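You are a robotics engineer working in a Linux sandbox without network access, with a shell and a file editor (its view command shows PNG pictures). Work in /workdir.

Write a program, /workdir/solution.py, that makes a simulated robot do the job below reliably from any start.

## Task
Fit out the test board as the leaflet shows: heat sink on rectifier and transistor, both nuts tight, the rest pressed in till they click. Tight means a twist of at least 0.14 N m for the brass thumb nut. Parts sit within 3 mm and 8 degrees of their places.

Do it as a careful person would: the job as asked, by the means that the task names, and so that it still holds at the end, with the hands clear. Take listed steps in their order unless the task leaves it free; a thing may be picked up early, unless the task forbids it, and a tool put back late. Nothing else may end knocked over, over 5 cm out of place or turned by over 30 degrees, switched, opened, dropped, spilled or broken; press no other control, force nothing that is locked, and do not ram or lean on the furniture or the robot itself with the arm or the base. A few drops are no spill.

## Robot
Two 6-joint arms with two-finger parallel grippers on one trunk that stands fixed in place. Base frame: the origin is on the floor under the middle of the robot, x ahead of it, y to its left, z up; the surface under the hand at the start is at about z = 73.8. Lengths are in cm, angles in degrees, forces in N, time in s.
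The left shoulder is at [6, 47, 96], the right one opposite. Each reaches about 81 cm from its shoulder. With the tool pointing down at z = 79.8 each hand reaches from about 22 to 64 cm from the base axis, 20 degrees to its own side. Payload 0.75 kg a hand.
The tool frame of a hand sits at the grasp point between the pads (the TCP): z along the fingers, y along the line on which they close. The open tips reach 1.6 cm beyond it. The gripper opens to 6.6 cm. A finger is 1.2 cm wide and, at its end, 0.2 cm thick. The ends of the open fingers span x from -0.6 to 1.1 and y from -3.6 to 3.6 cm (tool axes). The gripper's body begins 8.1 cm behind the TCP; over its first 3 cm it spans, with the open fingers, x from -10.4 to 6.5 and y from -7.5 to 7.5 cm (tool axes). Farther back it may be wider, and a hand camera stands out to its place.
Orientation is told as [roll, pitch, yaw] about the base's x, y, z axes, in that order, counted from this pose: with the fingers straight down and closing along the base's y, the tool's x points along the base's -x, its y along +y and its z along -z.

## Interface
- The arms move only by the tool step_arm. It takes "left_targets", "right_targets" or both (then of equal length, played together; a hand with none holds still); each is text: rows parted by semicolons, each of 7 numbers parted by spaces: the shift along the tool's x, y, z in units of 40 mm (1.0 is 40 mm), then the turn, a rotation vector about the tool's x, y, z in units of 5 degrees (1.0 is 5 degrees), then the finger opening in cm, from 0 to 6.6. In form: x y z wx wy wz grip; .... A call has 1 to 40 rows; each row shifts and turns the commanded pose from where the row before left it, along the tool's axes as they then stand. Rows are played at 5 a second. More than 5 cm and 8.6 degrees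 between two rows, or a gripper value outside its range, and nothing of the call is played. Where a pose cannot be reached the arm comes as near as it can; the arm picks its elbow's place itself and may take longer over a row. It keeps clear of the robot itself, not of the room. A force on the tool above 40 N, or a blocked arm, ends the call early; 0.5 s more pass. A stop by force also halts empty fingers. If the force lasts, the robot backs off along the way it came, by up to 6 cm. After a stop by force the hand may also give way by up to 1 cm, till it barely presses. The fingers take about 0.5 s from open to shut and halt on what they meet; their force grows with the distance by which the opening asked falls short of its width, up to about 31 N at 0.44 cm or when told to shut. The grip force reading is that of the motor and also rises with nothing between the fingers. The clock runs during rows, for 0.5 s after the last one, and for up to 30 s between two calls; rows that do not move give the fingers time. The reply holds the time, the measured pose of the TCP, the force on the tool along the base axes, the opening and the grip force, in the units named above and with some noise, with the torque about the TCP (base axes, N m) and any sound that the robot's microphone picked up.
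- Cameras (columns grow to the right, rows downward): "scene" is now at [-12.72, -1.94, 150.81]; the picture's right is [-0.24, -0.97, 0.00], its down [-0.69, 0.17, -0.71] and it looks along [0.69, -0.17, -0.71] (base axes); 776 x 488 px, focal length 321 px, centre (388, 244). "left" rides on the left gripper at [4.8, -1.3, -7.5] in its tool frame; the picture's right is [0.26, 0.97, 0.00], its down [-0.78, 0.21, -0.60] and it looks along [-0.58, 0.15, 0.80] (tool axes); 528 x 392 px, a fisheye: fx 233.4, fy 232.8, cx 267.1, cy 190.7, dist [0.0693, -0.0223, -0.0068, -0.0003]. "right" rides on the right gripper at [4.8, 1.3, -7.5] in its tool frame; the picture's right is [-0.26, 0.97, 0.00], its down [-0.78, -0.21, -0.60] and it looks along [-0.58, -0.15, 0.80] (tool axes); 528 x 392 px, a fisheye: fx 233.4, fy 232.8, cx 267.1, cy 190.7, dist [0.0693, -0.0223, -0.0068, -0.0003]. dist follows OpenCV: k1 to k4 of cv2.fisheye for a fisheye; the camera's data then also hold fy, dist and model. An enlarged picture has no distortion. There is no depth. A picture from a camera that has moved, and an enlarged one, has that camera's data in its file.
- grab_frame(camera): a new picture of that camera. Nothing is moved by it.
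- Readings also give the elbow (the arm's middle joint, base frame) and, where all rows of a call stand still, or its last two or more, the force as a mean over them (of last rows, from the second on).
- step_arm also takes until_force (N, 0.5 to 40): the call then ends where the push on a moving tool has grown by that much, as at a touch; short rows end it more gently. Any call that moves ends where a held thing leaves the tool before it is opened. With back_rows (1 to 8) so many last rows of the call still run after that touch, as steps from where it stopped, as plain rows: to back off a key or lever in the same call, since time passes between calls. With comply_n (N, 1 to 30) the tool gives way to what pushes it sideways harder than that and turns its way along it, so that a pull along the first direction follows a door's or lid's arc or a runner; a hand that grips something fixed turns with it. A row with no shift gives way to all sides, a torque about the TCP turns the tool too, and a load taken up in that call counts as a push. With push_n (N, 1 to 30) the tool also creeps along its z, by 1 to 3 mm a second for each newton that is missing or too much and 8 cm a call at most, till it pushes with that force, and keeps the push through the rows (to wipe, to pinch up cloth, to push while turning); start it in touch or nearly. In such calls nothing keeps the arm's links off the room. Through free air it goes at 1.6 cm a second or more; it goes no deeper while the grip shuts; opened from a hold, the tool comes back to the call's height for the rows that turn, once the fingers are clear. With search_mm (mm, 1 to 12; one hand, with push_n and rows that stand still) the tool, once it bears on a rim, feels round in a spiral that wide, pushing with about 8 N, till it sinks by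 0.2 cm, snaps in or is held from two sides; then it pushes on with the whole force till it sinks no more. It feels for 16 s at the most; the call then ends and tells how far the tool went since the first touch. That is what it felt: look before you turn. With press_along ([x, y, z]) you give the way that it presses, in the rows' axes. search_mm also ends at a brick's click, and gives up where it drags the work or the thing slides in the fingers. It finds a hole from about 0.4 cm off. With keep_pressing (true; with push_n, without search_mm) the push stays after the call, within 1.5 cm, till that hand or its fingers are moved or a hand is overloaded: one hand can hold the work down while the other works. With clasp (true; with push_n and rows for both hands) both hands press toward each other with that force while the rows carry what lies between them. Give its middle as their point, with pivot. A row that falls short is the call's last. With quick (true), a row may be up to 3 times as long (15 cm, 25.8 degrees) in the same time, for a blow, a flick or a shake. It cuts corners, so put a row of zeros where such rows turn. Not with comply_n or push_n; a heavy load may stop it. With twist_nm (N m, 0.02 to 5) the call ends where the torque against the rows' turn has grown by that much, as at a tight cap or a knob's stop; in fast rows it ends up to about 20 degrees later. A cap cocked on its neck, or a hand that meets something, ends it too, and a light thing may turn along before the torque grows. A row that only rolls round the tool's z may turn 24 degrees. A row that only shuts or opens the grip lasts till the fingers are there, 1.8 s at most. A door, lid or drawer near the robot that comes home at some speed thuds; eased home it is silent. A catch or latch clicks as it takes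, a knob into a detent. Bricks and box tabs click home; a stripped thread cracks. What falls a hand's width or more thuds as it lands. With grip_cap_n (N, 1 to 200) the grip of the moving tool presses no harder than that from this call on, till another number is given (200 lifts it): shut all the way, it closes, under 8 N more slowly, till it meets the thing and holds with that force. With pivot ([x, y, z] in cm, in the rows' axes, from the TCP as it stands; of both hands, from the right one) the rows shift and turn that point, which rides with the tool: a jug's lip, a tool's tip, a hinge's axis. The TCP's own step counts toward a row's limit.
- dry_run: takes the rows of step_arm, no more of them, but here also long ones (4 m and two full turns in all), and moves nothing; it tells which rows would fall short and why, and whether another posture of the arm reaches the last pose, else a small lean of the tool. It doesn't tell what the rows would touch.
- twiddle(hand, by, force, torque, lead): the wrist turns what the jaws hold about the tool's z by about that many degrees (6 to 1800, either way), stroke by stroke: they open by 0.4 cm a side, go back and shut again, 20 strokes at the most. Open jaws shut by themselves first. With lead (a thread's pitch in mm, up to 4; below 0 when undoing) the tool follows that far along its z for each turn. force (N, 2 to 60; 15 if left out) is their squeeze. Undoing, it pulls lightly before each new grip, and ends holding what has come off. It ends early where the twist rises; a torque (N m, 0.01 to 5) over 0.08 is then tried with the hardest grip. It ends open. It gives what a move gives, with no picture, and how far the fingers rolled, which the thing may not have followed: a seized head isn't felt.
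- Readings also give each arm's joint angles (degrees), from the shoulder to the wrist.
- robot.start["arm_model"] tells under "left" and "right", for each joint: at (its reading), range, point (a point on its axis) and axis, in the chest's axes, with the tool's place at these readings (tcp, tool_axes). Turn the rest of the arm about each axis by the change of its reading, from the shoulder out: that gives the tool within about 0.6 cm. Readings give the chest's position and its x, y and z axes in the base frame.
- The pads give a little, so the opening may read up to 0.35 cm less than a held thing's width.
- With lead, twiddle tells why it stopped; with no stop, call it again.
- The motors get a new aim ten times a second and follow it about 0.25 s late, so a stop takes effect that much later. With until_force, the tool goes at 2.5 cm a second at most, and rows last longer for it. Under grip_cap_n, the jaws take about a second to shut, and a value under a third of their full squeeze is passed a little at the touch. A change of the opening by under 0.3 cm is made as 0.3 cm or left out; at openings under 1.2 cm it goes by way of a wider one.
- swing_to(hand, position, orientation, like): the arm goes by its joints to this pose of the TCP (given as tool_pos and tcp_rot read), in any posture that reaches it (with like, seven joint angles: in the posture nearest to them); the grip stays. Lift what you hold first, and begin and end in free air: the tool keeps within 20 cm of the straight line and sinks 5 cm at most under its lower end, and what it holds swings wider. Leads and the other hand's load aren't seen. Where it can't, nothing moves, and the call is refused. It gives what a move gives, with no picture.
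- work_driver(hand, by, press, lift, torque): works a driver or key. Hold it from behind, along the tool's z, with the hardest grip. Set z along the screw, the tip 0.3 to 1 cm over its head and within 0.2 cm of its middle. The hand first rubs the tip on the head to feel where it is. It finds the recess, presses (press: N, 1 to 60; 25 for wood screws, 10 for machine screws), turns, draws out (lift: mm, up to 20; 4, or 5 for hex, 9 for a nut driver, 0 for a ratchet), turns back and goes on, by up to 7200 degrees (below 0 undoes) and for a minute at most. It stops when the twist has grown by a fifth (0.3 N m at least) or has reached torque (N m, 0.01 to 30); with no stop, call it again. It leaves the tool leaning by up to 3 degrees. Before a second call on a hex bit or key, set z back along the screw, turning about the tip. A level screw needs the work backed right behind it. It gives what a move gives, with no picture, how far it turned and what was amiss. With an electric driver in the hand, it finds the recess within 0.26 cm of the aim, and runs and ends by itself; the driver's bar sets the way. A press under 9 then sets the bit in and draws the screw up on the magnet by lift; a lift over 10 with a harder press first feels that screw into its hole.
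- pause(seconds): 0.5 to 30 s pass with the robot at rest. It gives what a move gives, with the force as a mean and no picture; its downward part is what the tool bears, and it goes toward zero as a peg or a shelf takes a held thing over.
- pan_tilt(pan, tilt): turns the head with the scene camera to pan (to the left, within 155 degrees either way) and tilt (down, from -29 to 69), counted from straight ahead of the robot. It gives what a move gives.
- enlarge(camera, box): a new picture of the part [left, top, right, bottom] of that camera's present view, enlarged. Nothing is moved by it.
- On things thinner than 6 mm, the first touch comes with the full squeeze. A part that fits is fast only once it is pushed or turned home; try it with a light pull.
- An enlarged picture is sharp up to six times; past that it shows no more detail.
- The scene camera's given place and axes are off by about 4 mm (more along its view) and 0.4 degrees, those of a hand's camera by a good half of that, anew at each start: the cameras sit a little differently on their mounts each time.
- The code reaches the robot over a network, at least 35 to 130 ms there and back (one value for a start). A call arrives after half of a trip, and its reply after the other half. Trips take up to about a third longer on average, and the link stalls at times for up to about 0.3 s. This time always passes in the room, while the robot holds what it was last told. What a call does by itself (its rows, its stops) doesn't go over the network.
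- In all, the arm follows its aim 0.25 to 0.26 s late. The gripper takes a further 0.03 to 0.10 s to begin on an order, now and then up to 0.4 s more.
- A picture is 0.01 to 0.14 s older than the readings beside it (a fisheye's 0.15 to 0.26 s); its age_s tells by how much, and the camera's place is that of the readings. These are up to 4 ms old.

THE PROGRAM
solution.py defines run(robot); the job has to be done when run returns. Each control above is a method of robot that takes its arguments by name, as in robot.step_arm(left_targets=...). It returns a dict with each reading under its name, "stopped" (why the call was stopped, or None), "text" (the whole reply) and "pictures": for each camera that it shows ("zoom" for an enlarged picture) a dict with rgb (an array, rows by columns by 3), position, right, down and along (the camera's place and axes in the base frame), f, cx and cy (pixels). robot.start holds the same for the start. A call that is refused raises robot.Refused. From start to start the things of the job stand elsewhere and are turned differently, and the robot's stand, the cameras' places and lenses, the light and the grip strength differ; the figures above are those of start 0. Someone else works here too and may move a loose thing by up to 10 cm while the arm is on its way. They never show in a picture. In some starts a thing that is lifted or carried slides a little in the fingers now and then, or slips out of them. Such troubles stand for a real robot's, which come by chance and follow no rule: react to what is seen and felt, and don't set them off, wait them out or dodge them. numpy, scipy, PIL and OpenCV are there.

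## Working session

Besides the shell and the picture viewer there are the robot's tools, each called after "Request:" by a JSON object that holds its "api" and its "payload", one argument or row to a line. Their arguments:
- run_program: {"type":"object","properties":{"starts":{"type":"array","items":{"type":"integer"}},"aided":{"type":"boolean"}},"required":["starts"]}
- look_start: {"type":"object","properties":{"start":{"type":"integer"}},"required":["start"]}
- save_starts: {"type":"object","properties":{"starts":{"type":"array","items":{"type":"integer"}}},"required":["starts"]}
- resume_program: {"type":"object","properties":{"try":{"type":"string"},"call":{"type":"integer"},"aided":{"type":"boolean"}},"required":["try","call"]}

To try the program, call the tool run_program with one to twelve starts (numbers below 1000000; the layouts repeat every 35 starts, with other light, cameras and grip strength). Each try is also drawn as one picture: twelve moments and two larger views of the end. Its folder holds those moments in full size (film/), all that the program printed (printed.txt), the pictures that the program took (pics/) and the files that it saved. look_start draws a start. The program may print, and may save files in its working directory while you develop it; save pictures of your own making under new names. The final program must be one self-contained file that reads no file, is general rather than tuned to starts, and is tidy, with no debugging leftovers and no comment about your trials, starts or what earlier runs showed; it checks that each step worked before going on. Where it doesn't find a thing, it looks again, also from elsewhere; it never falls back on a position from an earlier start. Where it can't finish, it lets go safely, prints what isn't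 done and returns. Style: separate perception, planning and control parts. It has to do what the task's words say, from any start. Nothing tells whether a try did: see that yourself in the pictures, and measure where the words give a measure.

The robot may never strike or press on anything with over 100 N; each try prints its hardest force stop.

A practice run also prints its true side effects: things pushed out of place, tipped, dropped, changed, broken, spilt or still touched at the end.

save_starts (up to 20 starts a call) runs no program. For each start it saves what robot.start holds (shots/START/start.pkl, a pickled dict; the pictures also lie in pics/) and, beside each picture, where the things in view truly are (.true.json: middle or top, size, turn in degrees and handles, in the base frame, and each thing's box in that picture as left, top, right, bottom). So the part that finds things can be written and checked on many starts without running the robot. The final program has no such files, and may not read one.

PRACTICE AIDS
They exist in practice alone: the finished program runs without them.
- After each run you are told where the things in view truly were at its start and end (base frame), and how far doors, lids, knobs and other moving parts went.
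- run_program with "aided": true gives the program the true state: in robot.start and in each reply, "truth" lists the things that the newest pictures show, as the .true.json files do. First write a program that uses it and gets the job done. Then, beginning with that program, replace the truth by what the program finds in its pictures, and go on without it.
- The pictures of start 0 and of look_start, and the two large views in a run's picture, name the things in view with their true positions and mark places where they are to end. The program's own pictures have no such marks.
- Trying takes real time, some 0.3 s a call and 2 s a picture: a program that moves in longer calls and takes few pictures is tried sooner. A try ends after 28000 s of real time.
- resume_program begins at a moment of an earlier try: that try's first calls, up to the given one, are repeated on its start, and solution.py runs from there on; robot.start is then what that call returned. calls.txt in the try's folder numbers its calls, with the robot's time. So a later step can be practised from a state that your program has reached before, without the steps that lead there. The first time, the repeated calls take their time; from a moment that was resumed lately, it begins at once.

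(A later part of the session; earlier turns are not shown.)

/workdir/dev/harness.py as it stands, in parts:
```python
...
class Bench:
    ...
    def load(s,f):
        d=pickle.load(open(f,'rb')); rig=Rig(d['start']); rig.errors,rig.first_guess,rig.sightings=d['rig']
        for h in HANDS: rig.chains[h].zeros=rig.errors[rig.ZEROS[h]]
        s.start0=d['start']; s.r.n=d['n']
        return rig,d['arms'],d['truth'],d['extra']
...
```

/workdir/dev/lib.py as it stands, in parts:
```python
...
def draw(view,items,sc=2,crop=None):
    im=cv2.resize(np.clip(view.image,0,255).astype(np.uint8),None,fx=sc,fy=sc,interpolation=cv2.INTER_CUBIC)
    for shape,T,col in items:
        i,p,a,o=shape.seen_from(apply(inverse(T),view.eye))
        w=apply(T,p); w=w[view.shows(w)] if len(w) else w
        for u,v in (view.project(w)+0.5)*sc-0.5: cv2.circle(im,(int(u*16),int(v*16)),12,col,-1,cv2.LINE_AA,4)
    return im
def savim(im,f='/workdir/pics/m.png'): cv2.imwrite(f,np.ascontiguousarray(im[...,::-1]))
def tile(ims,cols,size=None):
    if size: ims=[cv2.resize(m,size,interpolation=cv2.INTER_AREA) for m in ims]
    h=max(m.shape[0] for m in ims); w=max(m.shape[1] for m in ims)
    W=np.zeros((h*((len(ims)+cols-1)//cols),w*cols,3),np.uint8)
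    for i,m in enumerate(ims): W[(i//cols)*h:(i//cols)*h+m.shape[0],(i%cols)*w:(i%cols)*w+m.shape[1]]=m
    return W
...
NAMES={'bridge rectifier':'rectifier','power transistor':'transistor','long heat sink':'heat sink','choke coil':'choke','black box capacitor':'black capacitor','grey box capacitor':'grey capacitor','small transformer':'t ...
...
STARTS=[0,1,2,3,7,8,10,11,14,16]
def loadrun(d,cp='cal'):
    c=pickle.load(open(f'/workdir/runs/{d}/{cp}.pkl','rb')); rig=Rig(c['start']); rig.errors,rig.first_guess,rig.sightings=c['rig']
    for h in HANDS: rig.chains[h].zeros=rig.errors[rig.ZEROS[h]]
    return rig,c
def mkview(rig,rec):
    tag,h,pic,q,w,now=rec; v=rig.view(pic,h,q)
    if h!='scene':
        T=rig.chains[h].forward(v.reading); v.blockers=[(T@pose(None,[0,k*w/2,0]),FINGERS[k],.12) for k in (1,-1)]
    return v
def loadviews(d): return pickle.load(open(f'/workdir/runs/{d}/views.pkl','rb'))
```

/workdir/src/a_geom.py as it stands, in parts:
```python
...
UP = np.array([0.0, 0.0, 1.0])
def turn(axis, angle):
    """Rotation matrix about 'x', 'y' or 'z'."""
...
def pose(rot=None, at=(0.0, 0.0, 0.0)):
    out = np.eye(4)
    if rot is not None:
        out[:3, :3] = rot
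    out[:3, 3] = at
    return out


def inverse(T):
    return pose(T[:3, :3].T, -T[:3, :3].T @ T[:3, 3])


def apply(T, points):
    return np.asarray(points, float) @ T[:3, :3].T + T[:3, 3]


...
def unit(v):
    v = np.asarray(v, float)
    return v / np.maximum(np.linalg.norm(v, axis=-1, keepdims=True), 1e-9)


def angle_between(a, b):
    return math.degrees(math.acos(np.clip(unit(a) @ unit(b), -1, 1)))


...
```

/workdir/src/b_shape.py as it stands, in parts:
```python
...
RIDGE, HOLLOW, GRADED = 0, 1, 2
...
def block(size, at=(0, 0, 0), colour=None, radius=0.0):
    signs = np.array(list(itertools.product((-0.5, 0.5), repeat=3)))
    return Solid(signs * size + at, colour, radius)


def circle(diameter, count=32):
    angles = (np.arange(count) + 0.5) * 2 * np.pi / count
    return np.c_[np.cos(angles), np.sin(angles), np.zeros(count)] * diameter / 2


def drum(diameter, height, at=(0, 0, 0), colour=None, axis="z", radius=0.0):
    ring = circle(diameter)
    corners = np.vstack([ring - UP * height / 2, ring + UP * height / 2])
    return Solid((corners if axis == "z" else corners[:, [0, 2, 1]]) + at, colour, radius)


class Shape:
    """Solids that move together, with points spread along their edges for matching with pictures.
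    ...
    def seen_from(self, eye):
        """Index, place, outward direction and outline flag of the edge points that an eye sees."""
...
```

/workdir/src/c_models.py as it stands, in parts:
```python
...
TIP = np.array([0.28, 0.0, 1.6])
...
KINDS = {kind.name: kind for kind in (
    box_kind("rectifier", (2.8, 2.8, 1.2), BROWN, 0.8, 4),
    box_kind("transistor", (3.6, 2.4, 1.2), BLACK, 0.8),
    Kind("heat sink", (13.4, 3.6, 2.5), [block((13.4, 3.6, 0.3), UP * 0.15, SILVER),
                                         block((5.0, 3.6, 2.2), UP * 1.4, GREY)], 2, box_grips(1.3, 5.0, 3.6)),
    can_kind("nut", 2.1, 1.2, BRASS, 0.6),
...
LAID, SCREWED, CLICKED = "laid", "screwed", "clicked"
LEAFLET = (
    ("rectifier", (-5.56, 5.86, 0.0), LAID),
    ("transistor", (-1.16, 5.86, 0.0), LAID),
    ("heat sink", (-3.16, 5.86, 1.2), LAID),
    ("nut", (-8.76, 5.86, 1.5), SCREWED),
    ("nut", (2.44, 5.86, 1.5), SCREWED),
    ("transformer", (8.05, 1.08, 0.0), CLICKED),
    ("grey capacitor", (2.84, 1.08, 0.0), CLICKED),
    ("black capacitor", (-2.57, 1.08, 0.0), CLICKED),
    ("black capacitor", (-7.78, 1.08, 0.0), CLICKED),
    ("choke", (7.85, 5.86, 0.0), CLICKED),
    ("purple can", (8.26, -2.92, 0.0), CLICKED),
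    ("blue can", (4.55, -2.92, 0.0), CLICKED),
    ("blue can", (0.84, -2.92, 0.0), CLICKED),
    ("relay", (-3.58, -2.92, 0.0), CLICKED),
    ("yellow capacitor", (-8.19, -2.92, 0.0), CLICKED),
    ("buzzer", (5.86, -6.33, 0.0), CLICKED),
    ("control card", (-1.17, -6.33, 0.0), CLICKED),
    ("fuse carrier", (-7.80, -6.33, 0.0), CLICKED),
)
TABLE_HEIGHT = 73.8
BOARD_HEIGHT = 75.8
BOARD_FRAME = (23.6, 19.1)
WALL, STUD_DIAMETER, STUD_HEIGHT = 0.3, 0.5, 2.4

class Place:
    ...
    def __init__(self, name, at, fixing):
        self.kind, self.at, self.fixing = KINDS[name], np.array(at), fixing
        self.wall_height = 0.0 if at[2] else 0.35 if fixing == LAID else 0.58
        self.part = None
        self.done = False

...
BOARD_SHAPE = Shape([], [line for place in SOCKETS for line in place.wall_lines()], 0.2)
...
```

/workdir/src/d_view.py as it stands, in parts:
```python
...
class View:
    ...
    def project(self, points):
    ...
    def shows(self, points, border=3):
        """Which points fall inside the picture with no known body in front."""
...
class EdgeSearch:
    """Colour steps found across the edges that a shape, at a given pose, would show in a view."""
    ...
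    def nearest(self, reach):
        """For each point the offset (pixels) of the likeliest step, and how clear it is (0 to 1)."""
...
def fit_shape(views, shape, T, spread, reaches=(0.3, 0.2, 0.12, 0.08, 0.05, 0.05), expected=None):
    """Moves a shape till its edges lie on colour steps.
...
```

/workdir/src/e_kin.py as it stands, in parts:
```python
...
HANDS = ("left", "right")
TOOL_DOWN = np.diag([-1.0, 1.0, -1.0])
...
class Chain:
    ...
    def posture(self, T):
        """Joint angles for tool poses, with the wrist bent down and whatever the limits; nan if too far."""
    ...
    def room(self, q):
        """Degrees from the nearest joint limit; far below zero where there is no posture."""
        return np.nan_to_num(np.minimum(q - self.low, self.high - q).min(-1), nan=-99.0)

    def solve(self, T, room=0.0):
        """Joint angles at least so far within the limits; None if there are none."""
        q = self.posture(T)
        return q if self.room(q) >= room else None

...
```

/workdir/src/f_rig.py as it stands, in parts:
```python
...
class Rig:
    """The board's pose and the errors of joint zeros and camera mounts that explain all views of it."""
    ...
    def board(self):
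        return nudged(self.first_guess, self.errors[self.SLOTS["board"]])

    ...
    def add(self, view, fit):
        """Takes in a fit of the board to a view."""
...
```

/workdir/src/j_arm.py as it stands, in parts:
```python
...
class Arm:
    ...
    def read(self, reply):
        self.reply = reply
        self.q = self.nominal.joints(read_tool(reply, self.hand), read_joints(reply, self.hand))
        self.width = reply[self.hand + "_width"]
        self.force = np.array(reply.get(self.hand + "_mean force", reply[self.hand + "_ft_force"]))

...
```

```bash
cd /workdir && python3 - <<'E'
import re
s=open('src/c_models.py').read()
new={"(-5.56, 5.86, 0.0)":"(-5.4, 6.0, 0.0)","(-1.16, 5.86, 0.0)":"(-1.0, 6.0, 0.0)","(-3.16, 5.86, 1.2)":"(-3.0, 6.0, 1.2)","(-8.76, 5.86, 1.5)":"(-8.6, 6.0, 1.5)","(2.44, 5.86, 1.5)":"(2.6, 6.0, 1.5)",
"(8.05, 1.08, 0.0)":"(8.2, 1.2, 0.0)","(2.84, 1.08, 0.0)":"(3.0, 1.2, 0.0)","(-2.57, 1.08, 0.0)":"(-2.4, 1.2, 0.0)","(-7.78, 1.08, 0.0)":"(-7.6, 1.2, 0.0)","(7.85, 5.86, 0.0)":"(8.0, 6.0, 0.0)",
"(8.26, -2.92, 0.0)":"(8.4, -2.8, 0.0)","(4.55, -2.92, 0.0)":"(4.7, -2.8, 0.0)","(0.84, -2.92, 0.0)":"(1.0, -2.8, 0.0)","(-3.58, -2.92, 0.0)":"(-3.4, -2.8, 0.0)","(-8.19, -2.92, 0.0)":"(-8.0, -2.8, 0.0)",
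"(5.86, -6.33, 0.0)":"(6.0, -6.2, 0.0)","(-1.17, -6.33, 0.0)":"(-1.0, -6.2, 0.0)","(-7.80, -6.33, 0.0)":"(-7.6, -6.2, 0.0)"}
for a,b in new.items():
    assert a in s,a
    s=s.replace(a,b)
s=s.replace("BOARD_HEIGHT = 75.8","BOARD_HEIGHT = 75.56").replace("WALL, STUD_DIAMETER, STUD_HEIGHT = 0.3,","WALL, STUD_DIAMETER, STUD_HEIGHT = 0.32,").replace("0.35 if fixing == LAID else 0.58","0.36 if fixing == LAID else 0.59")
open('src/c_models.py','w').write(s)
E
cat > dev/recal.py <<'E'
# recalibrate the stored runs with the present board model
exec(open('/workdir/dev/lib.py').read())
for s in STARTS:
    d=f'012_start{s}'; rig,c=loadrun(d); old=rig.board
    rig.sightings=[]; V=[mkview(rig,rec) for rec in loadviews(d) if rec[0]=='board']
    T=old@pose(None,[-.16,-.13,0])
    for v in V:
        f=fit_shape([v],BOARD_SHAPE,T,[1,1,1,5,5,5],(.3,.3,.2,.12,.08,.05,.05))
        if f.support>.5: rig.add(v,f)
    rig.first_guess=pose(T[:3,:3],[*T[:2,3],BOARD_HEIGHT]); rig.errors[:6]=0; rig.solve(6)
    print(s,len(rig.sightings),rig.board[:3,3].round(2),round(math.degrees(math.atan2(rig.board[1,0],rig.board[0,0]))+90,2),rig.errors[24:].round(1))
    c['rig']=(rig.errors,rig.first_guess,rig.sightings); pickle.dump(c,open(f'/workdir/runs/{d}/cal2.pkl','wb'))
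E
python3 dev/recal.py; sed -i "s/def loadrun(d,cp='cal')/def loadrun(d,cp='cal2')/" dev/lib.py; cat dev/r6.py
```

```text
0 15 [54.28  4.73 75.56] -0.55 [-0.5  0.1  0.2  2.5 -3.9  0.5 -1.   0.1  0.   1.4 -1.7 -1.2]
1 14 [52.68  0.27 75.56] 0.18 [-0.9 -0.1  0.3  2.1  2.  -4.4  0.3  0.5 -0.3 -0.3  1.3 -0.1]
2 15 [58.95  0.46 75.57] 0.5 [-2.1  0.  -0.2  4.9 -0.5 -5.4  0.7  0.1  0.2 -0.2 -3.9 -0.4]
3 15 [53.15 10.23 75.56] -0.29 [ 1.7  0.5 -0.5 -4.3  0.1 -0.7 -0.2 -0.  -0.1  0.7  0.9  1.4]
7 14 [42.85 15.12 75.56] -0.36 [ 1.5  0.5 -0.5 -3.5  1.1 -2.4  0.2 -0.1 -0.1 -0.9  2.4  1.8]
8 13 [57.73 -4.72 75.56] 0.13 [-0.5  0.3 -0.3  0.8  2.6  1.4  0.2 -0.1  0.3 -0.1  1.1  2.6]
10 15 [43.53 -5.3  75.56] -0.89 [ 1.6  0.5 -0.1 -2.4 -3.4 -4.4 -0.6  0.1 -0.2 -0.5  1.4  1. ]
11 15 [48.6   9.53 75.56] -1.09 [ 2.7  0.7 -0.5 -4.4 -3.   1.7 -1.2  0.4 -0.3  0.3  2.3 -1.9]
14 15 [43.56 -0.12 75.56] -0.1 [-0.2  0.3 -0.3  1.6 -1.   1.  -0.2  0.4 -0.3 -0.2 -0.4  0.1]
16 13 [48.31 15.17 75.56] 0.09 [-0.6  0.1 -0.1  1.4  0.4  0.3  0.2  0.3 -0.1 -0.3 -0.2  2.6]
exec(open('/workdir/dev/lib.py').read())
out=[]
for s in STARTS:
    rig,c=loadrun(f'012_start{s}'); E={h:[] for h in HANDS}; last={h:np.zeros(3) for h in HANDS}
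    for i,rec in enumerate(loadviews(f'012_start{s}')):
        if not rec[0].startswith('part'): continue
        v=mkview(rig,rec); xs=[x for x in rec[5] if NAMES.get(x['name'])==rec[0][5:]]
        if not xs: continue
        x=min(xs,key=lambda x:norm(v.project(x['centre'])-264)); best=None
        for sign in ((1,-1) if x['tilt'] and rec[0][5:] in('choke','control card') else (1,)):
            k,T0=true_pose(x,sign)
            if k.folds==0 and x['tilt']>45:
                Ts=[pose(R,np.array(x['centre'])-R@k.middle) for R in [turn('z',a)@turn('x',90) for a in range(0,180,20)]]
            else: Ts=[T0]
            for T in Ts:
              for d in [last[rec[1]]]+([] if len(E[rec[1]])>1 else [np.array([a,b,0]) for a in(-.4,0,.4) for b in (-.4,0,.4)]):
                f=fit_shape([v],k.shape,shifted(T,d),[1,1,.3,2,2,10],(.4,.3,.2,.12,.08,.05))
                if best is None or f.support>best.support: best=f
        e=apply(best.pose,k.middle)-x['centre']
        out.append((s,i,k.name,best.pose,best.support,e))
        if best.support>.7: E[rec[1]].append(e); last[rec[1]]=np.median(E[rec[1]],0)
    print(s,rig.board[:3,3].round(2),rig.errors[5].round(2),*[(len(E[h]),np.median(E[h],0).round(2),np.std(E[h],0).round(2)) for h in HANDS if E[h]],flush=True)
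pickle.dump(out,open('dev/partfits.pkl','wb'))
for n in KINDS: print(n,np.round([o[4] for o in out if o[2]==n],2))
```

```bash
cd /workdir && python3 dev/r6.py && cat > dev/ov.py <<'E'
exec(open('/workdir/dev/lib.py').read())
import sys
name=sys.argv[1]; out=pickle.load(open('dev/partfits.pkl','rb')); ims=[]
for s,i,k,T,sup,e in out:
    if k!=name: continue
    rig,c=loadrun(f'012_start{s}'); v=mkview(rig,loadviews(f'012_start{s}')[i])
    f=fit_shape([v],KINDS[k].shape,T,[1,1,.3,2,2,10],(.3,.2,.12,.08,.05))
    ims.append(draw(v,[(KINDS[k].shape,f.pose,(0,255,0))],1))
savim(tile(ims[:9],3))
E
python3 dev/ov.py "heat sink"
```

```text
0 [54.28  4.73 75.56] 0.02 (8, array([ 0.72, -0.27, -0.04]), array([0.13, 0.08, 0.08]))
1 [52.68  0.27 75.56] -0.01 (4, array([-0.72, -0.08,  0.07]), array([0.1 , 0.09, 0.24])) (9, array([-0.51,  0.03, -0.06]), array([0.13, 0.08, 0.1 ]))
2 [58.95  0.46 75.57] 0.03 (7, array([ 0.56,  0.23, -0.06]), array([0.06, 0.09, 0.12])) (5, array([0.89, 0.3 , 0.03]), array([0.12, 0.11, 0.05]))
3 [53.15 10.23 75.56] -0.07 (4, array([-0.01,  0.08, -0.05]), array([0.08, 0.13, 0.16])) (9, array([-0.13,  0.02, -0.04]), array([0.11, 0.1 , 0.16]))
7 [42.85 15.12 75.56] -0.02 (6, array([-0.41,  0.04,  0.02]), array([0.09, 0.07, 0.11])) (7, array([-0.49,  0.03, -0.03]), array([0.1 , 0.1 , 0.15]))
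8 [57.73 -4.72 75.56] 0.07 (5, array([-0.61, -0.02, -0.09]), array([0.08, 0.13, 0.12])) (10, array([-0.48,  0.05, -0.09]), array([0.09, 0.11, 0.17]))
10 [43.53 -5.3  75.56] 0.01 (4, array([ 0.6 , -0.34, -0.05]), array([0.08, 0.12, 0.04])) (3, array([-0.64, -0.18, -0.15]), array([0.22, 0.16, 0.22]))
11 [48.6   9.53 75.56] -0.1 (4, array([ 0.84, -0.64, -0.29]), array([0.14, 0.09, 0.21])) (7, array([-0.17, -0.58, -0.12]), array([0.2 , 0.11, 0.22]))
14 [43.56 -0.12 75.56] 0.01 (6, array([ 0.35, -0.28, -0.01]), array([0.09, 0.06, 0.08])) (9, array([ 0.18, -0.3 , -0.1 ]), array([0.06, 0.05, 0.06]))
16 [48.31 15.17 75.56] -0.03 (6, array([-0.07, -0.07, -0.06]), array([0.11, 0.11, 0.09])) (6, array([-0.02,  0.06, -0.17]), array([0.1 , 0.23, 0.32]))
rectifier [0.98]
transistor [0.51 0.78 0.98 0.94 0.91 0.97 0.96 0.6  0.98 0.98]
heat sink [0.43 0.71 0.65 0.8  0.71 0.79 0.68 0.7  0.73 0.64]
nut [0.89]
transformer [0.74 0.73 0.49 0.7  0.8  0.76 0.54 0.63 0.76 0.63]
grey capacitor [0.77 0.78 0.87 0.95 0.94 0.83 0.22 0.93 0.83 0.43]
black capacitor [0.3  0.97 0.93 0.98 0.83 0.93 0.83 0.97 0.99 0.93 0.98 0.98 0.92 0.88 0.97 0.94 0.98 0.91 0.99 0.99]
choke [0.63 0.68 0.49 0.7  0.86 0.78 0.72 0.74 0.9 ]
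purple can [0.69 0.93 0.97 0.99 0.95 0.56 0.92 0.97 0.99]
blue can [0.58 0.97 0.98 0.97 0.98 0.62 0.94 0.97 0.97 0.98 0.97 0.57 0.95 0.63 0.94 0.97 0.98 0.97 0.95 0.98]
relay [0.97 0.97 0.99 0.98 0.97 0.97 0.54 0.95 0.97 0.98]
yellow capacitor [0.34 0.9  0.97 0.97 0.97 0.96 0.46 0.98 0.96]
buzzer [0.94 0.96 0.97 0.62 0.96 0.97 0.3  0.98 0.97 0.94]
control card [0.94 0.92 0.78 0.85 0.79 0.8  0.51 0.8  0.94 0.81]
fuse carrier [0.97 0.97 0.99 0.99 0.98 0.98 0.73 0.98 0.99 0.97]
```

View /workdir/pics/m.png

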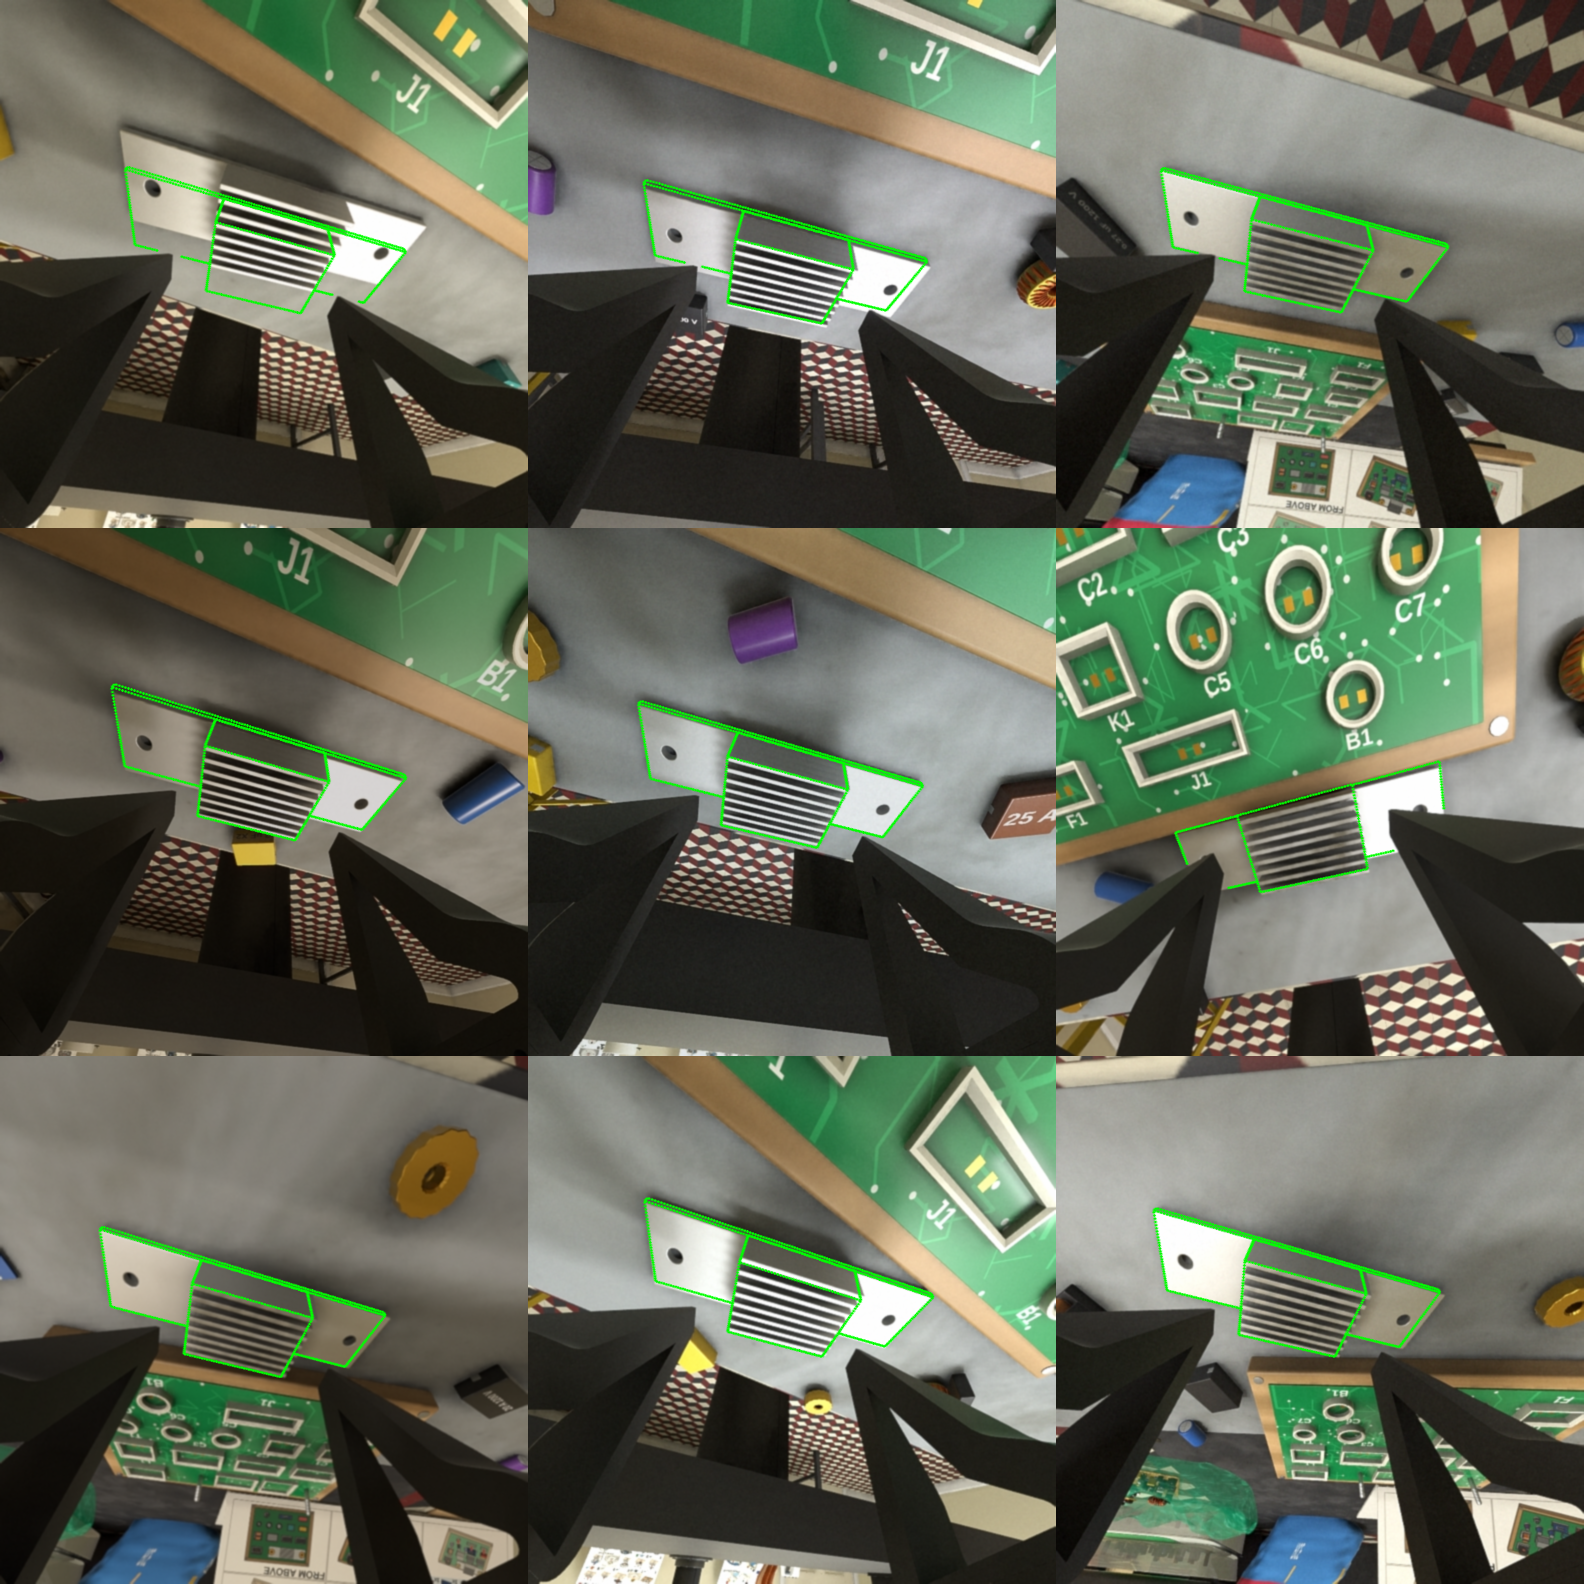

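```bash
cd /workdir && cat > dev/crop.py <<'E'
exec(open('/workdir/dev/lib.py').read())
import sys
out=pickle.load(open('dev/partfits.pkl','rb')); ims=[]; over=int(sys.argv[1]); n=int(sys.argv[2])
for name in sys.argv[3:]:
  rows=sorted([o for o in out if o[2]==name],key=lambda o:-o[4])[:n]
  for s,i,k,T,sup,e in rows:
    rig,c=loadrun(f'012_start{s}'); rec=loadviews(f'012_start{s}')[i]; v=mkview(rig,rec)
    f=fit_shape([v],KINDS[k].shape,T,[1,1,.3,2,2,10],(.3,.2,.12,.08,.05))
    u=v.project(apply(f.pose,KINDS[k].corners)); m=(u.min(0)+u.max(0))/2; h=np.ptp(u,axis=0).max()*.58; sc=200/h
    im=cv2.warpAffine(rec[2]['rgb'],np.array([[sc,0,200-sc*m[0]],[0,sc,200-sc*m[1]]]),(400,400),flags=cv2.INTER_CUBIC)
    im=np.uint8(255*(im/255)**.75)
    if over:
        _,p,a,o=KINDS[k].shape.seen_from(apply(inverse(f.pose),v.eye)); w=apply(f.pose,p)
        for x,y in (v.project(w[v.shows(w)])-m)*sc+200: cv2.circle(im,(int(x*16),int(y*16)),14,(0,255,0),-1,cv2.LINE_AA,4)
    cv2.putText(im,'%d %.2f'%(s,f.support),(5,15),0,.5,(255,255,0)); ims.append(im)
savim(tile(ims,4))
E
python3 dev/crop.py 1 4 "heat sink" transformer choke "control card"
```

```text
(no output)
```

View /workdir/pics/m.png

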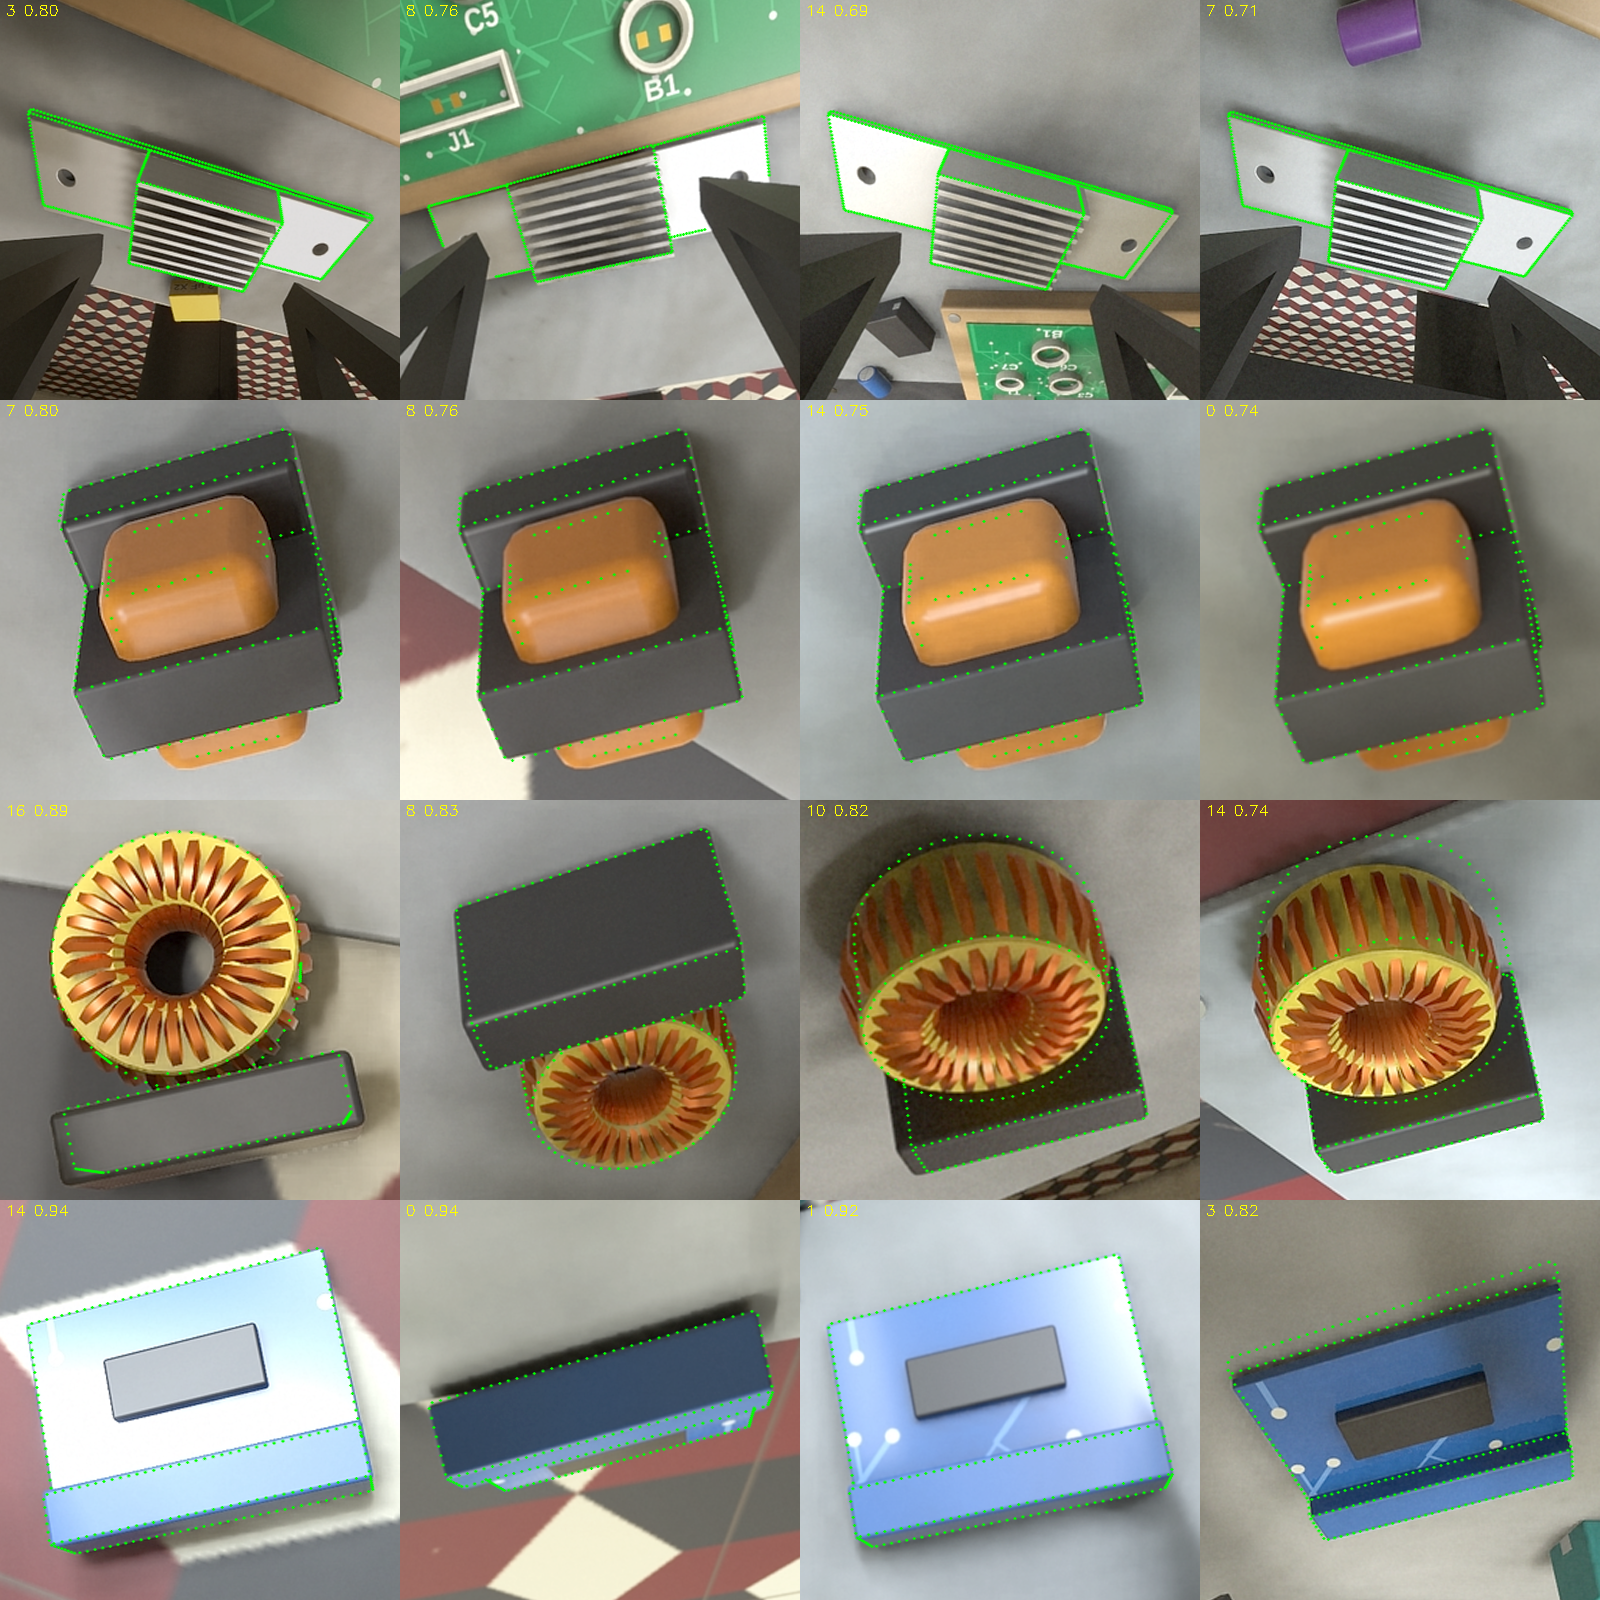

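```bash
cd /workdir && cat > dev/dims.py <<'E'
exec(open('/workdir/dev/lib.py').read())
import sys
def hole(x,z,d):
    c=circle(d,12)+[x,0,z]
    return [(a,b,UP,-unit((a+b)/2-[x,0,z]),RIDGE) for a,b in zip(c,np.roll(c,-1,0))]
M={
'heat sink':(dict(L=13.4,W=3.6,t=.3,H=2.5,fl=5.0,fw=3.6,ft=.2,hx=5.6,hd=.65),lambda p:Shape([block((p['L'],p['W'],p['t']),UP*p['t']/2)]+[block((p['fl'],p['ft'],p['H']-p['t']),(0,y,(p['H']+p['t'])/2)) for y in np.linspace(-1,1,8)*(p['fw']-p['ft'])/2],hole(p['hx'],p['t'],p['hd'])+hole(-p['hx'],p['t'],p['hd']),.25)),
'transformer':(dict(L=2.4,W=2.2,b=.7,r=.06,cl=2.4,cw=.8,H=2.6,ol=1.65,ow=2.2,oh=1.6,oz=1.62,orad=.3),lambda p:Shape([block((p['L'],p['W'],p['b']),UP*p['b']/2,None,p['r']),block((p['cl'],p['cw'],p['H']-p['b']),UP*(p['H']+p['b'])/2,None,p['r']),block((p['ol'],p['ow'],p['oh']),UP*p['oz'],None,p['orad'])])),
'choke':(dict(L=3.2,W=2.0,b=.7,r=.08,d=2.9,w=1.5,z=2.25,rr=.1),lambda p:Shape([block((p['L'],p['W'],p['b']),UP*p['b']/2,None,p['r']),drum(p['d'],p['w'],UP*p['z'],None,'y',p['rr'])])),
'control card':(dict(L=4.4,W=1.0,b=.7,t=.3,H=3.4,pl=4.4,cl=2.2,ch=.8,cz=2.0,ct=.2),lambda p:Shape([block((p['L'],p['W'],p['b']),UP*p['b']/2),block((p['pl'],p['t'],p['H']-p['b']),UP*(p['H']+p['b'])/2),block((p['cl'],p['ct'],p['ch']),(0,-(p['t']+p['ct'])/2,p['cz']))])),
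}
FIX={'heat sink':['L'],'transformer':['L'],'choke':['L'],'control card':['L']}
out=pickle.load(open('dev/partfits.pkl','rb'))
def score(v,sh,T):
    e=EdgeSearch(v,sh,T,.05); o,c=e.nearest(.05)
    return (c*e.lengths*np.exp(-.5*(o/e.scale/.03)**2)).sum()/e.lengths.sum()
for name in sys.argv[1:]:
    p,mk=M[name]; sh=mk(p); k=KINDS[name]; D=[]
    for s,i,n,T,sup,e in out:
        if n!=name: continue
        rig,c=loadrun(f'012_start{s}'); rec=loadviews(f'012_start{s}')[i]; v=mkview(rig,rec)
        xs=[x for x in rec[5] if NAMES.get(x['name'])==name][0]
        E=np.median([o[5] for o in out if o[0]==s and o[4]>.85],0)
        best=None
        for sign in (1,-1):
          for flip in (0,180):
            R=turn('z',xs['yaw'])@turn('x',sign*xs['tilt'])@turn('z',flip)
            for d in [(0,0,0),(.25,0,0),(-.25,0,0),(0,.25,0),(0,-.25,0)]:
                f=fit_shape([v],sh,pose(R,xs['centre']+E+d-R@k.middle),[1,1,.15,2,2,3],(.2,.12,.08,.05))
                f.s=score(v,sh,f.pose)
                if best is None or f.s>best.s: best=f
            if name in('heat sink','transformer'): break
        D.append([v,best.pose,s,i,xs])
    print(name,[round(score(v,sh,T),2) for v,T,*_ in D])
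    for sweep,st in enumerate((.06,.04,.02,.02)):
        for key in p:
            if key in FIX[name]: continue
            res=[]
            for d in (-2*st,-st,0,st,2*st):
                q=dict(p); q[key]=max(0.0 if key[0]=='r' else .05,p[key]+d); sh=mk(q)
                res.append((np.mean([score(v,sh,fit_shape([v],sh,T,[1,1,1,3,3,3],(.06,)).pose) for v,T,*_ in D]),q[key]))
            p[key]=max(res)[1]
        sh=mk(p)
        for d in D: d[1]=fit_shape([d[0]],sh,d[1],[1,1,1,3,3,3],(.12,.08,.05)).pose
        print(round(max(res)[0],3),{a:round(b,2) for a,b in p.items()},flush=True)
    print([d[4]['size'] for d in D][:1],[(d[4]['tilt'],round(angle_between(d[1][:3,2],UP),1)) for d in D])
    for d in D: out=[(o if (o[0],o[1])!=(d[2],d[3]) else (o[0],o[1],o[2],d[1],score(d[0],sh,d[1]),o[5])) for o in out]
    pickle.dump([o for o in out if o[2]==name],open('dev/pf_%s.pkl'%name[:5],'wb'))
E
export OMP_NUM_THREADS=1 OPENBLAS_NUM_THREADS=1; (python3 dev/dims.py "heat sink" > /tmp/a.txt 2>&1 &  python3 dev/dims.py transformer choke "control card" > /tmp/b.txt 2>&1; wait); cat /tmp/a.txt /tmp/b.txt
```

```text
heat sink [np.float64(0.73), np.float64(0.43), np.float64(0.69), np.float64(0.77), np.float64(0.81), np.float64(0.77), np.float64(0.62), np.float64(0.57), np.float64(0.73), np.float64(0.73)]
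0.703 {'L': 13.4, 'W': 3.6, 't': 0.36, 'H': 2.5, 'fl': 5.0, 'fw': 3.6, 'ft': 0.2, 'hx': 5.6, 'hd': 0.65}
0.727 {'L': 13.4, 'W': 3.6, 't': 0.4, 'H': 2.5, 'fl': 5.0, 'fw': 3.6, 'ft': 0.24, 'hx': 5.6, 'hd': 0.61}
0.742 {'L': 13.4, 'W': 3.58, 't': 0.38, 'H': 2.48, 'fl': 4.98, 'fw': 3.64, 'ft': 0.24, 'hx': 5.62, 'hd': 0.61}
0.752 {'L': 13.4, 'W': 3.58, 't': 0.42, 'H': 2.46, 'fl': 5.0, 'fw': 3.64, 'ft': 0.22, 'hx': 5.64, 'hd': 0.61}
[[13.4, 3.6, 2.5]] [(0, 0.8), (0, 2.1), (0, 0.4), (0, 0.2), (0, 2.1), (0, 1.2), (0, 0.8), (0, 1.6), (0, 0.6), (0, 2.4)]
transformer [np.float64(0.6), np.float64(0.72), np.float64(0.49), np.float64(0.8), np.float64(0.71), np.float64(0.73), np.float64(0.48), np.float64(0.73), np.float64(0.74), np.float64(0.75)]
0.752 {'L': 2.4, 'W': 2.2, 'b': 0.76, 'r': 0.0, 'cl': 2.46, 'cw': 0.8, 'H': 2.6, 'ol': 1.65, 'ow': 2.14, 'oh': 1.54, 'oz': 1.62, 'orad': 0.3}
0.785 {'L': 2.4, 'W': 2.16, 'b': 0.8, 'r': 0.0, 'cl': 2.46, 'cw': 0.8, 'H': 2.6, 'ol': 1.65, 'ow': 2.18, 'oh': 1.54, 'oz': 1.62, 'orad': 0.3}
0.812 {'L': 2.4, 'W': 2.14, 'b': 0.76, 'r': 0.0, 'cl': 2.46, 'cw': 0.84, 'H': 2.58, 'ol': 1.67, 'ow': 2.18, 'oh': 1.58, 'oz': 1.6, 'orad': 0.3}
0.817 {'L': 2.4, 'W': 2.16, 'b': 0.76, 'r': 0.0, 'cl': 2.46, 'cw': 0.84, 'H': 2.58, 'ol': 1.67, 'ow': 2.18, 'oh': 1.58, 'oz': 1.58, 'orad': 0.32}
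[[2.4, 2.2, 2.6]] [(0, 1.4), (0, 0.8), (0, 5.1), (0, 1.0), (0, 1.3), (0, 1.3), (0, 4.8), (0, 1.4), (0, 1.9), (0, 1.9)]
choke [np.float64(0.61), np.float64(0.62), np.float64(0.61), np.float64(0.63), np.float64(0.7), np.float64(0.5), np.float64(0.65), np.float64(0.64), np.float64(0.75)]
0.655 {'L': 3.2, 'W': 2.0, 'b': 0.82, 'r': 0.14, 'd': 2.84, 'w': 1.5, 'z': 2.25, 'rr': 0.1}
0.694 {'L': 3.2, 'W': 2.0, 'b': 0.82, 'r': 0.14, 'd': 2.84, 'w': 1.46, 'z': 2.25, 'rr': 0.1}
0.717 {'L': 3.2, 'W': 2.0, 'b': 0.82, 'r': 0.14, 'd': 2.8, 'w': 1.42, 'z': 2.27, 'rr': 0.14}
0.794 {'L': 3.2, 'W': 2.04, 'b': 0.82, 'r': 0.14, 'd': 2.76, 'w': 1.38, 'z': 2.31, 'rr': 0.18}
[[3.2, 2.0, 3.8]] [(95, 95.7), (95, 97.4), (95, 94.0), (95, 98.7), (95, 97.0), (95, 92.5), (95, 97.4), (96, 98.0), (90, 89.6)]
control card [np.float64(0.78), np.float64(0.85), np.float64(0.7), np.float64(0.73), np.float64(0.71), np.float64(0.74), np.float64(0.57), np.float64(0.75), np.float64(0.89), np.float64(0.71)]
0.826 {'L': 4.4, 'W': 1.06, 'b': 0.76, 't': 0.24, 'H': 3.34, 'pl': 4.4, 'cl': 2.2, 'ch': 0.8, 'cz': 2.06, 'ct': 0.2}
0.853 {'L': 4.4, 'W': 1.02, 'b': 0.76, 't': 0.24, 'H': 3.38, 'pl': 4.4, 'cl': 2.2, 'ch': 0.88, 'cz': 2.06, 'ct': 0.2}
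0.863 {'L': 4.4, 'W': 1.02, 'b': 0.78, 't': 0.26, 'H': 3.4, 'pl': 4.4, 'cl': 2.2, 'ch': 0.9, 'cz': 2.06, 'ct': 0.2}
0.862 {'L': 4.4, 'W': 1.02, 'b': 0.78, 't': 0.26, 'H': 3.4, 'pl': 4.42, 'cl': 2.2, 'ch': 0.9, 'cz': 2.06, 'ct': 0.2}
[[4.4, 1.0, 3.4]] [(106, 106.1), (97, 97.4), (97, 97.1), (97, 96.8), (97, 101.0), (97, 96.9), (97, 92.8), (97, 96.7), (97, 97.0), (97, 96.7)]
```

```bash
cd /workdir && python3 - <<'E'
exec(open('/workdir/dev/lib.py').read())
st=pickle.load(open('shots/2/start.pkl','rb'))
for h in HANDS:
    m=st['arm_model'][h]; print(h); 
    for k in m: print(k,np.round(m[k],2).tolist())
rig=Rig(st); c=rig.chains['left']; print(c.upper,c.fore,c.hand,c.crank,c.low,c.high,c.shoulder)
for d in (55,60,63,66,68,70,72,73.5):
    row=[]
    for lean in (0,10,20,30,35,40,45,50,55,60,65,70):
        ok=[]
        for az in range(0,181,2):
            R=turn('z',az)@turn('y',-lean)@TOOL_DOWN; T=pose(R,c.shoulder*[1,1,0]+[d,0,78.0]-R@TIP)
            q=c.posture(T); q[5]=0
            if c.room(q)>1.5: ok.append(az)
        row.append('%d:%s'%(lean,(max(ok) if ok else '-')))
    print(d,*row)
E
```

```text
left
at [39.07, 1.63, 0.0, 94.87, 0.09, 84.74, 38.88]
range [[-175.0, 175.0], [-104.0, 70.0], [0.0, 0.0], [2.0, 178.0], [-175.0, 175.0], [-105.0, 126.0], [-175.0, 175.0]]
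point [[6.0, 47.0, -4.8], [6.0, 47.0, 0.0], [6.0, 47.0, 0.0], [11.28, 42.71, 29.82], [26.71, 30.19, 27.56], [34.43, 23.93, 26.42], [34.24, 24.06, 15.95]]
axis [[0.0, 0.0, -1.0], [0.63, 0.78, 0.0], [0.0, 0.0, 0.0], [0.63, 0.78, 0.0], [-0.77, 0.63, 0.11], [0.63, 0.78, -0.0], [0.02, -0.01, 1.0]]Traceback (most recent call last):
  File "<stdin>", line 5, in <module>
    return _wrapfunc(a, 'round', decimals=decimals, out=out)
    return _wrapit(obj, method, *args, **kwds)
    result = getattr(arr, method)(*args, **kwds)
numpy._core._exceptions._UFuncOutputCastingError: Cannot cast ufunc 'multiply' output from dtype('float64') to dtype('bool') with casting rule 'same_kind'
```

```bash
cd /workdir && python3 - <<'E'
exec(open('/workdir/dev/lib.py').read())
st=pickle.load(open('shots/2/start.pkl','rb'))
m=st['arm_model']['left']; print({k:m[k] for k in m if k not in('at','range','point','axis')})
rig=Rig(st); c=rig.chains['left']; print(c.upper,c.fore,c.hand,c.crank,c.low,c.high,c.shoulder)
for d in (55,60,63,66,68,70,72,73.5):
    row=[]
    for lean in (0,10,20,30,35,40,45,50,55,60,65,70):
        ok=[]
        for az in range(0,181,2):
            R=turn('z',az)@turn('y',-lean)@TOOL_DOWN; T=pose(R,c.shoulder*[1,1,0]+[d,0,78.0]-R@TIP)
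            q=c.posture(T); q[5]=0
            if c.room(q)>1.5: ok.append(az)
        row.append('%d:%s'%(lean,(max(ok) if ok else '-')))
    print(d,*row)
print('upper, fore, hand; shoulder angle from vertical at limit',70+c.crank,'backwards',104-c.crank)
for d in (63,66,70,73.5):
  for lean in (30,40,50):
    R=turn('y',-lean)@TOOL_DOWN; T=pose(R,c.shoulder*[1,1,0]+[d,0,78.0]-R@TIP); print(d,lean,c.posture(T).round(1))
E
```

```text
{'slides': [False, False, False, False, False, False, False], 'tcp': [34.08, 24.18, 6.45], 'tool_axes': [[-0.9999, 0.0022, 0.017], [0.0025, 0.9999, 0.0124], [-0.017, 0.0125, -0.9998]]}
30.58618805931854 30.002848198129456 19.974631410867136 11.221487358972723 [-175.         -104.           15.22148736 -150.            8.         -175.        ] [175.  70. 178. 150. 126. 175.] [ 6.   47.   95.99]
55 0:180 10:180 20:130 30:110 35:106 40:100 45:98 50:94 55:90 60:86 65:84 70:80
60 0:180 10:88 20:86 30:82 35:82 40:80 45:78 50:76 55:74 60:72 65:70 70:66
63 0:- 10:30 20:60 30:66 35:68 40:68 45:66 50:66 55:64 60:64 65:62 70:58
66 0:- 10:- 20:28 30:48 35:52 40:54 45:56 50:56 55:56 60:54 65:52 70:50
68 0:- 10:- 20:- 30:34 35:42 40:44 45:48 50:48 55:48 60:48 65:46 70:44
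70 0:- 10:- 20:- 30:12 35:28 40:34 45:38 50:40 55:40 60:40 65:40 70:38
72 0:- 10:- 20:- 30:- 35:- 40:18 45:26 50:30 55:32 60:32 65:32 70:30
73.5 0:- 10:- 20:- 30:- 35:- 40:- 45:14 50:20 55:24 60:24 65:24 70:22
upper, fore, hand; shoulder angle from vertical at limit 81.22148735897272 backwards 92.77851264102728
63 30 [ 0.  48.2 71.3  0.  30.6  0. ]
63 40 [ 0.  45.2 82.1  0.  12.7  0. ]
63 50 [   0.    44.6   90.  -180.     4.6 -180. ]
66 30 [ 0.  54.4 58.7  0.  36.9  0. ]
66 40 [ 0.  50.3 71.6  0.  18.1  0. ]
66 50 [ 0.  48.9 80.6  0.   0.4  0. ]
70 30 [ 0.  67.  33.4  0.  49.6  0. ]
70 40 [ 0.  58.8 54.3  0.  26.9  0. ]
70 50 [ 0.  55.8 66.   0.   8.2  0. ]
73.5 30 [ 0. nan nan nan nan nan]
73.5 40 [ 0.  71.2 29.   0.  39.8  0. ]
73.5 50 [ 0.  63.9 49.2  0.  16.9  0. ]
```

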